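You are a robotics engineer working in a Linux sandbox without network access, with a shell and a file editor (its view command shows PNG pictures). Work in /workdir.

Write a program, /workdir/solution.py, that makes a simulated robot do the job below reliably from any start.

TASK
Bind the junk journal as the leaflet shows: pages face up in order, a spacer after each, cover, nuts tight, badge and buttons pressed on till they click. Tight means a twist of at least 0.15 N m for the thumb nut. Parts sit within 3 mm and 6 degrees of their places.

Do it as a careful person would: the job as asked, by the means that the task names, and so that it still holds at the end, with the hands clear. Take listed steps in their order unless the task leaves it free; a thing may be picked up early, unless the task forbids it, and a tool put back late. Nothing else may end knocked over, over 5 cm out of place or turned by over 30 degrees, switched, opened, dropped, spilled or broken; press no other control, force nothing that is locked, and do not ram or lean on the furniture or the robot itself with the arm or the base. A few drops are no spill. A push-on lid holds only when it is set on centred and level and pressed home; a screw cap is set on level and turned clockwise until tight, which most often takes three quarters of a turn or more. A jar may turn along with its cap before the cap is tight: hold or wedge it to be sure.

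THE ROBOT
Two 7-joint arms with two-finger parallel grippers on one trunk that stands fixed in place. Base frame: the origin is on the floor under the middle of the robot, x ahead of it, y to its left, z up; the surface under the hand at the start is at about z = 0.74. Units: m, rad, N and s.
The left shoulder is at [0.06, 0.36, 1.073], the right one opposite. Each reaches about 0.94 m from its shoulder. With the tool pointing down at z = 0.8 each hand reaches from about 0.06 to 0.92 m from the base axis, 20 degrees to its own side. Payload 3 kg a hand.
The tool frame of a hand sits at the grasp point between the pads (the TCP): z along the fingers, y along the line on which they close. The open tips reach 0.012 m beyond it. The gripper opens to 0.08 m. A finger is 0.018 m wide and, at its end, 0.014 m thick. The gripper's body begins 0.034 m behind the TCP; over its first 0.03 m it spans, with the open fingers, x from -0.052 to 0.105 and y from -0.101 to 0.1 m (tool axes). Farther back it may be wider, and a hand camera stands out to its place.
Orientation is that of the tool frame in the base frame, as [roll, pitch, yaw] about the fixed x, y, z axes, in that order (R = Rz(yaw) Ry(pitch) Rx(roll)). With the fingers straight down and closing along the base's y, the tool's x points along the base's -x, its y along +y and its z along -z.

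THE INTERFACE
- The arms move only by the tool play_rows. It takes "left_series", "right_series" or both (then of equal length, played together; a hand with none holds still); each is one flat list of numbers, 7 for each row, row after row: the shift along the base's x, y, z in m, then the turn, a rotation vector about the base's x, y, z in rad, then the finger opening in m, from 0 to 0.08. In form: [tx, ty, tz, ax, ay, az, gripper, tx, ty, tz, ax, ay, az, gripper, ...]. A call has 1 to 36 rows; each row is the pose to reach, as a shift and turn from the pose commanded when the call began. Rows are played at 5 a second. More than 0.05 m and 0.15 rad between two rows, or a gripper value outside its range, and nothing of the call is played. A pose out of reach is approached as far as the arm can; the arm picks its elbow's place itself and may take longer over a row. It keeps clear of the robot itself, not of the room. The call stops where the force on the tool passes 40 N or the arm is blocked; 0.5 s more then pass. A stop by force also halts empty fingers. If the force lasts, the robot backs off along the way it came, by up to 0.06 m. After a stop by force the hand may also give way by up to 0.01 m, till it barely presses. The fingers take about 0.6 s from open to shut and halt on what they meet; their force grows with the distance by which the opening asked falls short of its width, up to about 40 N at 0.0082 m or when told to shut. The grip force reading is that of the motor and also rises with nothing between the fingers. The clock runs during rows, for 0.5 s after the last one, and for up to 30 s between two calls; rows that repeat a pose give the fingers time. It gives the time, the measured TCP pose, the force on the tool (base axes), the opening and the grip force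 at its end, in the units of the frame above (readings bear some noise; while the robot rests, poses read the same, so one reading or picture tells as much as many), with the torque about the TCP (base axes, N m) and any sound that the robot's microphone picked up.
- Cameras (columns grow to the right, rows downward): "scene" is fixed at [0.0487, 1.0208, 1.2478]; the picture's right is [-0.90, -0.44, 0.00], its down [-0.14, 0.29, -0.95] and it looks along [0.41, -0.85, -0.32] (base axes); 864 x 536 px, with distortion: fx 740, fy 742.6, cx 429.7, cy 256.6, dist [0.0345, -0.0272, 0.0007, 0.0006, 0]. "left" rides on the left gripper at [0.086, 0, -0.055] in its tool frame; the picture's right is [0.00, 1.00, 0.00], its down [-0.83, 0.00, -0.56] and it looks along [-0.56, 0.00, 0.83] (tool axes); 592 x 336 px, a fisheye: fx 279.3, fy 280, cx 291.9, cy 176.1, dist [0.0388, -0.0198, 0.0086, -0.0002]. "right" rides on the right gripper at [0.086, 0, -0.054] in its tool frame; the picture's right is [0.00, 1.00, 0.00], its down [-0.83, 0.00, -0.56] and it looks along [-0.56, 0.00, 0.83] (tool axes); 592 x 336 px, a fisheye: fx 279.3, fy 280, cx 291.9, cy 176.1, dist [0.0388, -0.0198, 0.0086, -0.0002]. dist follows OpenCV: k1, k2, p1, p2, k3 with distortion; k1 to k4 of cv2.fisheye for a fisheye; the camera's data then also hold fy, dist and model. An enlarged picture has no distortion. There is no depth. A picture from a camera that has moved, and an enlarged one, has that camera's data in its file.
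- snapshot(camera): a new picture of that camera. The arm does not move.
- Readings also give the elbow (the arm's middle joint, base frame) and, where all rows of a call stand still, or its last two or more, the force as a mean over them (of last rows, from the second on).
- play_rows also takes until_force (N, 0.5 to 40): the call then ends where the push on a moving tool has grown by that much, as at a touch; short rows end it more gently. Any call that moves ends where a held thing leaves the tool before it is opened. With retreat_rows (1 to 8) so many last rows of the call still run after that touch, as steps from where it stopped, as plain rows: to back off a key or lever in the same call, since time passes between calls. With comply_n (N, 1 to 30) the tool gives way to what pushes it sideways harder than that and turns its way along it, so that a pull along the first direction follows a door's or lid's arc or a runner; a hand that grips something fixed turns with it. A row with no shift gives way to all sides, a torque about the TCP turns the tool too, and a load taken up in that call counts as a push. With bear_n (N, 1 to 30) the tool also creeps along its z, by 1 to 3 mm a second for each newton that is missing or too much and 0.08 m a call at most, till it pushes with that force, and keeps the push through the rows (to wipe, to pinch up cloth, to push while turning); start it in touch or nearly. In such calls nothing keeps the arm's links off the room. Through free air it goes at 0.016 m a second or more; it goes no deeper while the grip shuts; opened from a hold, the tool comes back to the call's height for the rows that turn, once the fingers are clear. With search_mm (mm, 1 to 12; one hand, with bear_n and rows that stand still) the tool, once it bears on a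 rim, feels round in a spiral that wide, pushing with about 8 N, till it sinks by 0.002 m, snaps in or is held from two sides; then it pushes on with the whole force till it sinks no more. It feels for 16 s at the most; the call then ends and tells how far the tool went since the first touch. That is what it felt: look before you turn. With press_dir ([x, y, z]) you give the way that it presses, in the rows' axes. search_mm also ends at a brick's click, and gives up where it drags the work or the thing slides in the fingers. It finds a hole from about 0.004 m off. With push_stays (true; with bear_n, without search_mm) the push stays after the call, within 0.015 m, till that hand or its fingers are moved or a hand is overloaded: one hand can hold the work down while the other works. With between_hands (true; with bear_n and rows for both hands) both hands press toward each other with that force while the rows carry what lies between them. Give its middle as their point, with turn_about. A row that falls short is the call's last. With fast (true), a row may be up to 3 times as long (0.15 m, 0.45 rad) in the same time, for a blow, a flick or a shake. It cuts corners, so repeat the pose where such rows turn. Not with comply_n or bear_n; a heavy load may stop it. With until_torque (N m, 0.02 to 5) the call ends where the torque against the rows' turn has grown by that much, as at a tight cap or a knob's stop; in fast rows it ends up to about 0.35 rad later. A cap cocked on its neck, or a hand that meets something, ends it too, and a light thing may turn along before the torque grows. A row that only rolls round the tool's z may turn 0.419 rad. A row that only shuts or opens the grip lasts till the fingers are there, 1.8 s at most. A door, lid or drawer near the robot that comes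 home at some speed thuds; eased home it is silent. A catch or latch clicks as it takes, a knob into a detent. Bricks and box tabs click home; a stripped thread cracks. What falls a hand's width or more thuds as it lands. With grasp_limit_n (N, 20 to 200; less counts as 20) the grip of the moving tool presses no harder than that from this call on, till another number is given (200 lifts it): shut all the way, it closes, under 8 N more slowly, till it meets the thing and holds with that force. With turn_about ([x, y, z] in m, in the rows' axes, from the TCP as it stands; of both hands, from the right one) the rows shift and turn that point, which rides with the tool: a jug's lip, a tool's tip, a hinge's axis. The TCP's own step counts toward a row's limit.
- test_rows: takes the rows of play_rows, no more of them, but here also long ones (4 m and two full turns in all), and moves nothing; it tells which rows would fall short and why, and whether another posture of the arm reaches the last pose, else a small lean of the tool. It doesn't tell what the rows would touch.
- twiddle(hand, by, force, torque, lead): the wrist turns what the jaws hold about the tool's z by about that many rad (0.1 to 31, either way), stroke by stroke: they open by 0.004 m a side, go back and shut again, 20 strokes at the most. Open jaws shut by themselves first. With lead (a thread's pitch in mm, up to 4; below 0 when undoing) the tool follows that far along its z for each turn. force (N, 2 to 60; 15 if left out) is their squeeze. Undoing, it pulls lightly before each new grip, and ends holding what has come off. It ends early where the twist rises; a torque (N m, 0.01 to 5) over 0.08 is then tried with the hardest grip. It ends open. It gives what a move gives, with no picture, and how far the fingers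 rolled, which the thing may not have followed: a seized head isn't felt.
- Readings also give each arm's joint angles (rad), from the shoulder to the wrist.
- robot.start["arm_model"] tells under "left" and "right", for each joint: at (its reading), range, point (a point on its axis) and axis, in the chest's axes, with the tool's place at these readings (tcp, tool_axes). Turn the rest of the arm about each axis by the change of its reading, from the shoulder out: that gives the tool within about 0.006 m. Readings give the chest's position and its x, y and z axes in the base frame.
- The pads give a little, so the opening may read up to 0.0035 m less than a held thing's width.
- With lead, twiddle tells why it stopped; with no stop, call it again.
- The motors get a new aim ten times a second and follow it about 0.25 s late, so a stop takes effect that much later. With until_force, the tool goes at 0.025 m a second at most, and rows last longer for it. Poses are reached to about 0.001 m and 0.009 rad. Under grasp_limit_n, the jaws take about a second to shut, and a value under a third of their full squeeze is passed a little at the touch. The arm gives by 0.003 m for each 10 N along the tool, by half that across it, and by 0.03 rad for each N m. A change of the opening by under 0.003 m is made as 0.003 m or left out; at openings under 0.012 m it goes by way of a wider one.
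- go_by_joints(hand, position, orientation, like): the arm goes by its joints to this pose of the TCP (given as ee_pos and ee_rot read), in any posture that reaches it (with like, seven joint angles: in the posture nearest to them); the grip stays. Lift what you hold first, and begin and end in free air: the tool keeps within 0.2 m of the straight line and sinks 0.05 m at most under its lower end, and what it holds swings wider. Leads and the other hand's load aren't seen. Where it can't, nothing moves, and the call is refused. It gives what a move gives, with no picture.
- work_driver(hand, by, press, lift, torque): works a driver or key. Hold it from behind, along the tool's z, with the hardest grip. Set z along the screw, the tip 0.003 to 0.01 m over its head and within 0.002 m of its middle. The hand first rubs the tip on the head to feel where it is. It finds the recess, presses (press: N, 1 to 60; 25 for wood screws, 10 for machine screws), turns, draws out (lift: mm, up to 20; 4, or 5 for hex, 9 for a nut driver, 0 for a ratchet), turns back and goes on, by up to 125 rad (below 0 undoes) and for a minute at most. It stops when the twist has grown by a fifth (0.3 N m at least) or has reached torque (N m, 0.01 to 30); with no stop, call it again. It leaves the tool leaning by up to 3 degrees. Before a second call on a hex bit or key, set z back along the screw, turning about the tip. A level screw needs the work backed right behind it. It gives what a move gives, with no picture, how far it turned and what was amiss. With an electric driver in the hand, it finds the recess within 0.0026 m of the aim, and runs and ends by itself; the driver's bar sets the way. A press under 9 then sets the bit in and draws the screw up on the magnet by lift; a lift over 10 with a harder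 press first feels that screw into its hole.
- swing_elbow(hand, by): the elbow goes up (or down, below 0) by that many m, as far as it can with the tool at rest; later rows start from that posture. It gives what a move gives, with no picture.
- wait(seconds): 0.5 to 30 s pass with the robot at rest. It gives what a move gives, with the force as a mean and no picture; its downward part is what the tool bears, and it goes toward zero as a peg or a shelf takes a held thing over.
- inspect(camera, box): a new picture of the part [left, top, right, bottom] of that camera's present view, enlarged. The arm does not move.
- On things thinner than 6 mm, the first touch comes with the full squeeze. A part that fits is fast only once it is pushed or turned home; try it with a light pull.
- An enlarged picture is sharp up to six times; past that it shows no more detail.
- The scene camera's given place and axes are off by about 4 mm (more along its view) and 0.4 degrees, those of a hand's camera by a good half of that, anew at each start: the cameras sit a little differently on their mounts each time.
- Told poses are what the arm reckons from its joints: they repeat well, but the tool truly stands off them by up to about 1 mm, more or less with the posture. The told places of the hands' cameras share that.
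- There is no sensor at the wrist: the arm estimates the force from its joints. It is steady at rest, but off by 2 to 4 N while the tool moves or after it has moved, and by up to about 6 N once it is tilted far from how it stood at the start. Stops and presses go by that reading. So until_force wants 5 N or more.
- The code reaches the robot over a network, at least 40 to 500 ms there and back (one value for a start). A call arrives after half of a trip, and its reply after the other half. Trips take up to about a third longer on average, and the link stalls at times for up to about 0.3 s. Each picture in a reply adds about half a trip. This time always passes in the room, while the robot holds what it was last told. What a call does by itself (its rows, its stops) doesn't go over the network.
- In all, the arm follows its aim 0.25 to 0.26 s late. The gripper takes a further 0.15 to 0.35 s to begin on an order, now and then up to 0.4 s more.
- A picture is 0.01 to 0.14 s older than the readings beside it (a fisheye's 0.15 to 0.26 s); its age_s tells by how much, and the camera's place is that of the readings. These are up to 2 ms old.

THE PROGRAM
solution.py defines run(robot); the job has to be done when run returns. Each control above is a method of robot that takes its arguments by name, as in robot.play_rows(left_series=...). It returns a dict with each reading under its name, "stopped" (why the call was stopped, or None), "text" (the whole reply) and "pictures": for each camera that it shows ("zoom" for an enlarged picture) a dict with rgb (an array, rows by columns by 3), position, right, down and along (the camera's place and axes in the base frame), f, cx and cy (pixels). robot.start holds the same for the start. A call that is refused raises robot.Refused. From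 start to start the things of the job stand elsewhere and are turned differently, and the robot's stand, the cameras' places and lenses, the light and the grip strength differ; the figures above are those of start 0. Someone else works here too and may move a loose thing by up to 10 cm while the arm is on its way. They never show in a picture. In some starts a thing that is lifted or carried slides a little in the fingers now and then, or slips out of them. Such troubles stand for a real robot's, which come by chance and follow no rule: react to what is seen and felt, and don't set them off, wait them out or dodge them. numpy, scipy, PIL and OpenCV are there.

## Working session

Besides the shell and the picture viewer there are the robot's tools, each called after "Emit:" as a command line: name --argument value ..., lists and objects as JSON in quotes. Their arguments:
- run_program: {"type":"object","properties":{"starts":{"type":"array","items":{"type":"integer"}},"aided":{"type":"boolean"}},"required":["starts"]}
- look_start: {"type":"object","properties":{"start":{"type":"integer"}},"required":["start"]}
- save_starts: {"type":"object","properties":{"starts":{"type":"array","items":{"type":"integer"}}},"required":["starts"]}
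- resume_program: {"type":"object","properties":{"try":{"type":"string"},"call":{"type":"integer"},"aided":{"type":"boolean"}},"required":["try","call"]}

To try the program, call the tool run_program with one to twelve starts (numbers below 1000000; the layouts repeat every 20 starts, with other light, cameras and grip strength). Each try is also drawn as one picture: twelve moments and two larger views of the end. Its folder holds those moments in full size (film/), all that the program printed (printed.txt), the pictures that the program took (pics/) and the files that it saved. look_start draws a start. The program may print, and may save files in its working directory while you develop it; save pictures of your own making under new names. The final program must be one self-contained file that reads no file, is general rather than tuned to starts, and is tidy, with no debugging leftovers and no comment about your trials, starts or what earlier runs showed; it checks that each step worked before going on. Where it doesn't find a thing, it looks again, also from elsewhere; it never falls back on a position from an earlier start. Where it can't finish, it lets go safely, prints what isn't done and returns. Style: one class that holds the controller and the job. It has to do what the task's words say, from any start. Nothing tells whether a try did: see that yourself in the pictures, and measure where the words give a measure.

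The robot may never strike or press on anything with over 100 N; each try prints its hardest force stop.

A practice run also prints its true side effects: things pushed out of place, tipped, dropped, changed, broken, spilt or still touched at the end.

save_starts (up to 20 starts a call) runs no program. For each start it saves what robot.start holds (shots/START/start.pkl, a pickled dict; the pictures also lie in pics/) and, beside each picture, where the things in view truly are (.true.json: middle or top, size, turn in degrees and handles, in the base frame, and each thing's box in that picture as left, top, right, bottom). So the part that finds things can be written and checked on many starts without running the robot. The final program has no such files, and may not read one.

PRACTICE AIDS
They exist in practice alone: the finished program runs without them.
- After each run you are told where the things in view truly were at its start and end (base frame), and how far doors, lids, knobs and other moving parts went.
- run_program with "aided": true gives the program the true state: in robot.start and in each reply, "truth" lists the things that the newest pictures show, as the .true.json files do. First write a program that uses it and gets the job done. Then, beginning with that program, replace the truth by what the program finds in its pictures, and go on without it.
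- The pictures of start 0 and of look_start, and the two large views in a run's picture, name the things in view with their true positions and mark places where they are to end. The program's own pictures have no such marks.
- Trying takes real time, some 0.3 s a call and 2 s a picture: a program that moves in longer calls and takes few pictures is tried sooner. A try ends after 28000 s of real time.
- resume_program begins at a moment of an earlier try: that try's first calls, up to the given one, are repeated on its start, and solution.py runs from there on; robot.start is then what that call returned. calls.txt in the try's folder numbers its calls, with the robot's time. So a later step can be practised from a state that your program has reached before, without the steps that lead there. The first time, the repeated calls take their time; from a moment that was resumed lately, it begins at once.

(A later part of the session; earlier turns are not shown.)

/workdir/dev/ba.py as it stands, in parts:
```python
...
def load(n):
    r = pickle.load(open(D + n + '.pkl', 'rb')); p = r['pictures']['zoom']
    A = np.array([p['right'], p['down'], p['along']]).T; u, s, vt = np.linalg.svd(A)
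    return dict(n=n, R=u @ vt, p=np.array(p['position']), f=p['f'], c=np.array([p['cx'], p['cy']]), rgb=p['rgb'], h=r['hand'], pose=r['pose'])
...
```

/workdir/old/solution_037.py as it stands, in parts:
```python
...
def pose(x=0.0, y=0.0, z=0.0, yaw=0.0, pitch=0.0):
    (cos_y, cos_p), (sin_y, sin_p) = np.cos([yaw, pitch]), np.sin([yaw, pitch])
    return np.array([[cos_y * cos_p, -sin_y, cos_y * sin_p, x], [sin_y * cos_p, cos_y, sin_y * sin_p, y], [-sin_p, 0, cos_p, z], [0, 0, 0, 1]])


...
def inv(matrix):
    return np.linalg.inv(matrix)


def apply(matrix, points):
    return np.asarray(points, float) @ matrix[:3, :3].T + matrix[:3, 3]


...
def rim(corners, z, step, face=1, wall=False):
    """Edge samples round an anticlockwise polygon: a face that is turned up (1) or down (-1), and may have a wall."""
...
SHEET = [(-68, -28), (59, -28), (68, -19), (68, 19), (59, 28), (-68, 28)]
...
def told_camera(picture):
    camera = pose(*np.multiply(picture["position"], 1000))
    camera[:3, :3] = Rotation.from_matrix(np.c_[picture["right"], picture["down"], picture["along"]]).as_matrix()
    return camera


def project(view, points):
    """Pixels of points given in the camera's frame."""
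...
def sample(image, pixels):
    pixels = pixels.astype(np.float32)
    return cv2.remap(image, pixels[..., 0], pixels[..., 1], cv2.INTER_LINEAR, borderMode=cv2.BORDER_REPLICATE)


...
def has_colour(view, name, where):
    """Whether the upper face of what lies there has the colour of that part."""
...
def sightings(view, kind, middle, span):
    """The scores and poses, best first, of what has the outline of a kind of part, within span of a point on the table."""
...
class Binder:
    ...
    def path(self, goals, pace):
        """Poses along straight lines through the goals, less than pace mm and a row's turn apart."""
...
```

View /workdir/runs/039_start1143/film.png

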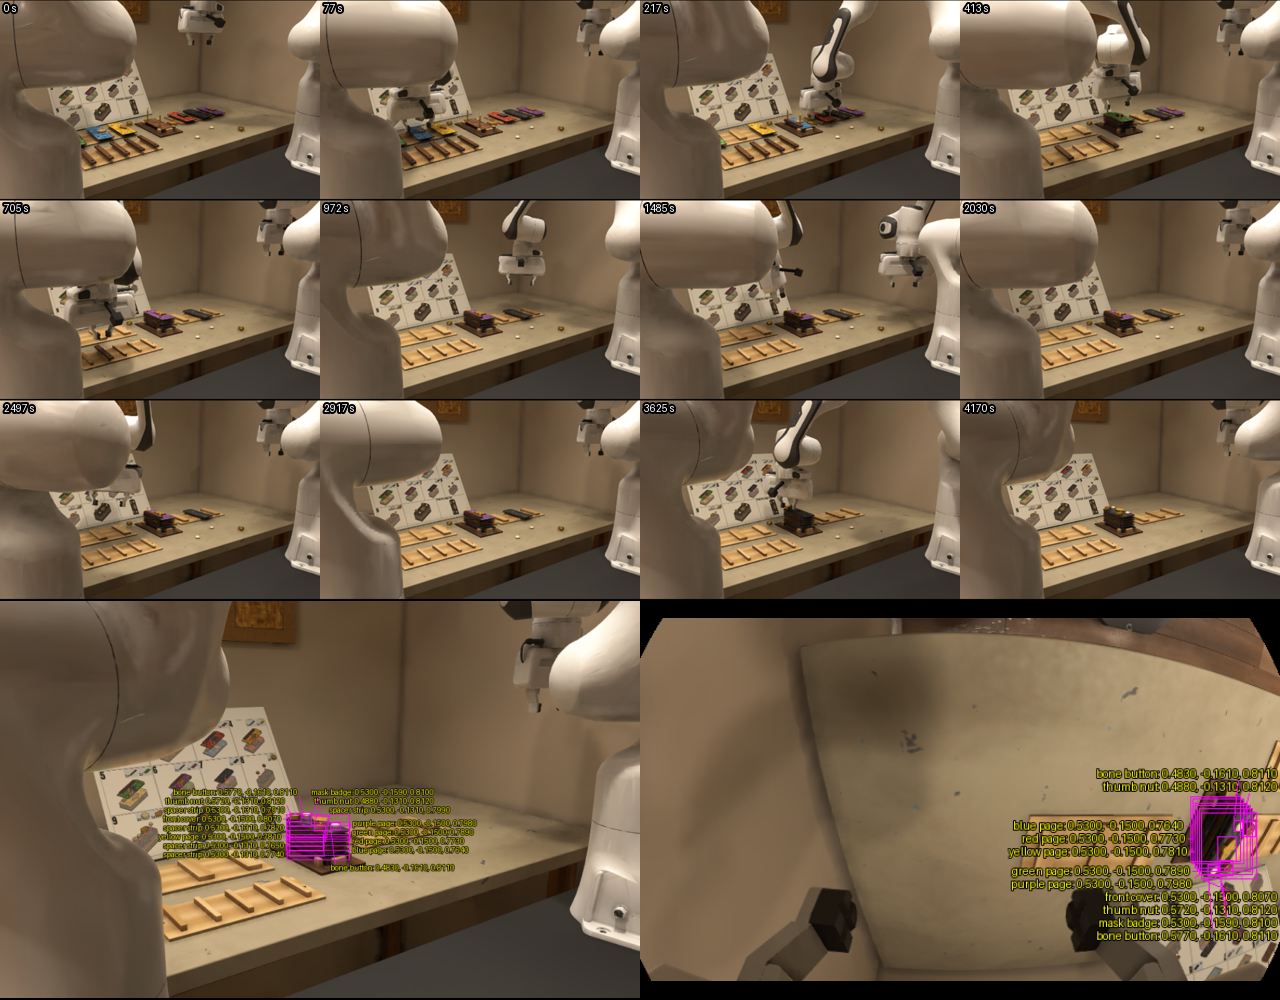

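```bash
cd /workdir; cat > dev/r1143.py <<'EOF'
import sys, json, glob
sys.path.insert(0, '/workdir/old')
from solution_037 import *
from PIL import Image
np.set_printoptions(precision=2, suppress=True, linewidth=200)
D = '/workdir/runs/039_start1143/pics/'
ns = sorted(int(f.split('/')[-1].split('_')[0]) for f in glob.glob(D + '*_zoom.png'))
truth = pose(564, -381, 754, np.radians(4))
done = 0
for n in [n for n in ns if 440 < n < 1610]:
    p = json.load(open(f'{D}{n:03d}_zoom.json'))
    if p['f'] > 1000: continue
    cam = told_camera(p)
    if np.hypot(*(cam[:2, 3] - truth[:2, 3])) > 170: continue
    rgb = np.array(Image.open(f'{D}{n:03d}_zoom.png').convert('RGB'))
    v = dict(camera=cam, tool=cam @ pose(-500, 0, -500), opening=80, image=cv2.GaussianBlur(rgb.astype(np.float32), (0, 0), 0.7), fx=p['f'], fy=p['f'], cx=p['cx'], cy=p['cy'], dist=None)
    s = [(sc, w) for sc, w in sightings(v, 'cover', np.array([564, -381, 740.]), 30)]
    w = s[0][1] if s else truth
    pts = apply(w, [(k * x, k * y, 4) for k in (0.6, 0.7, 0.85) for x, y in rim(SHEET, 0, 4)[:, :2]])
    c = sample(v['image'], project(v, apply(inv(cam), pts))[None])
    print(n, 'score', s and round(s[0][0], 2), 'hsv', cv2.cvtColor(np.median(c, axis=1)[None] / 255, cv2.COLOR_RGB2HSV)[0, 0], has_colour(v, 'cover', w), flush=True)
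    done += 1
    if done > 11: break
EOF
timeout 150 python3 dev/r1143.py
```

```text
491 score 0.77 hsv [19.65  0.4   0.27] False
494 score 0.7 hsv [20.08  0.4   0.26] False
496 score 0.79 hsv [19.66  0.4   0.27] False
523 score 0.78 hsv [19.62  0.4   0.28] False
529 score 0.79 hsv [19.54  0.44  0.18] False
531 score 0.78 hsv [19.35  0.44  0.21] False
542 score 0.8 hsv [20.32  0.43  0.18] False
544 score 0.78 hsv [20.13  0.43  0.22] False
549 score 0.76 hsv [19.8   0.43  0.22] False
551 score 0.8 hsv [20.53  0.41  0.23] False
553 score 0.69 hsv [19.9   0.41  0.23] False
576 score 0.79 hsv [20.17  0.4   0.26] False
```

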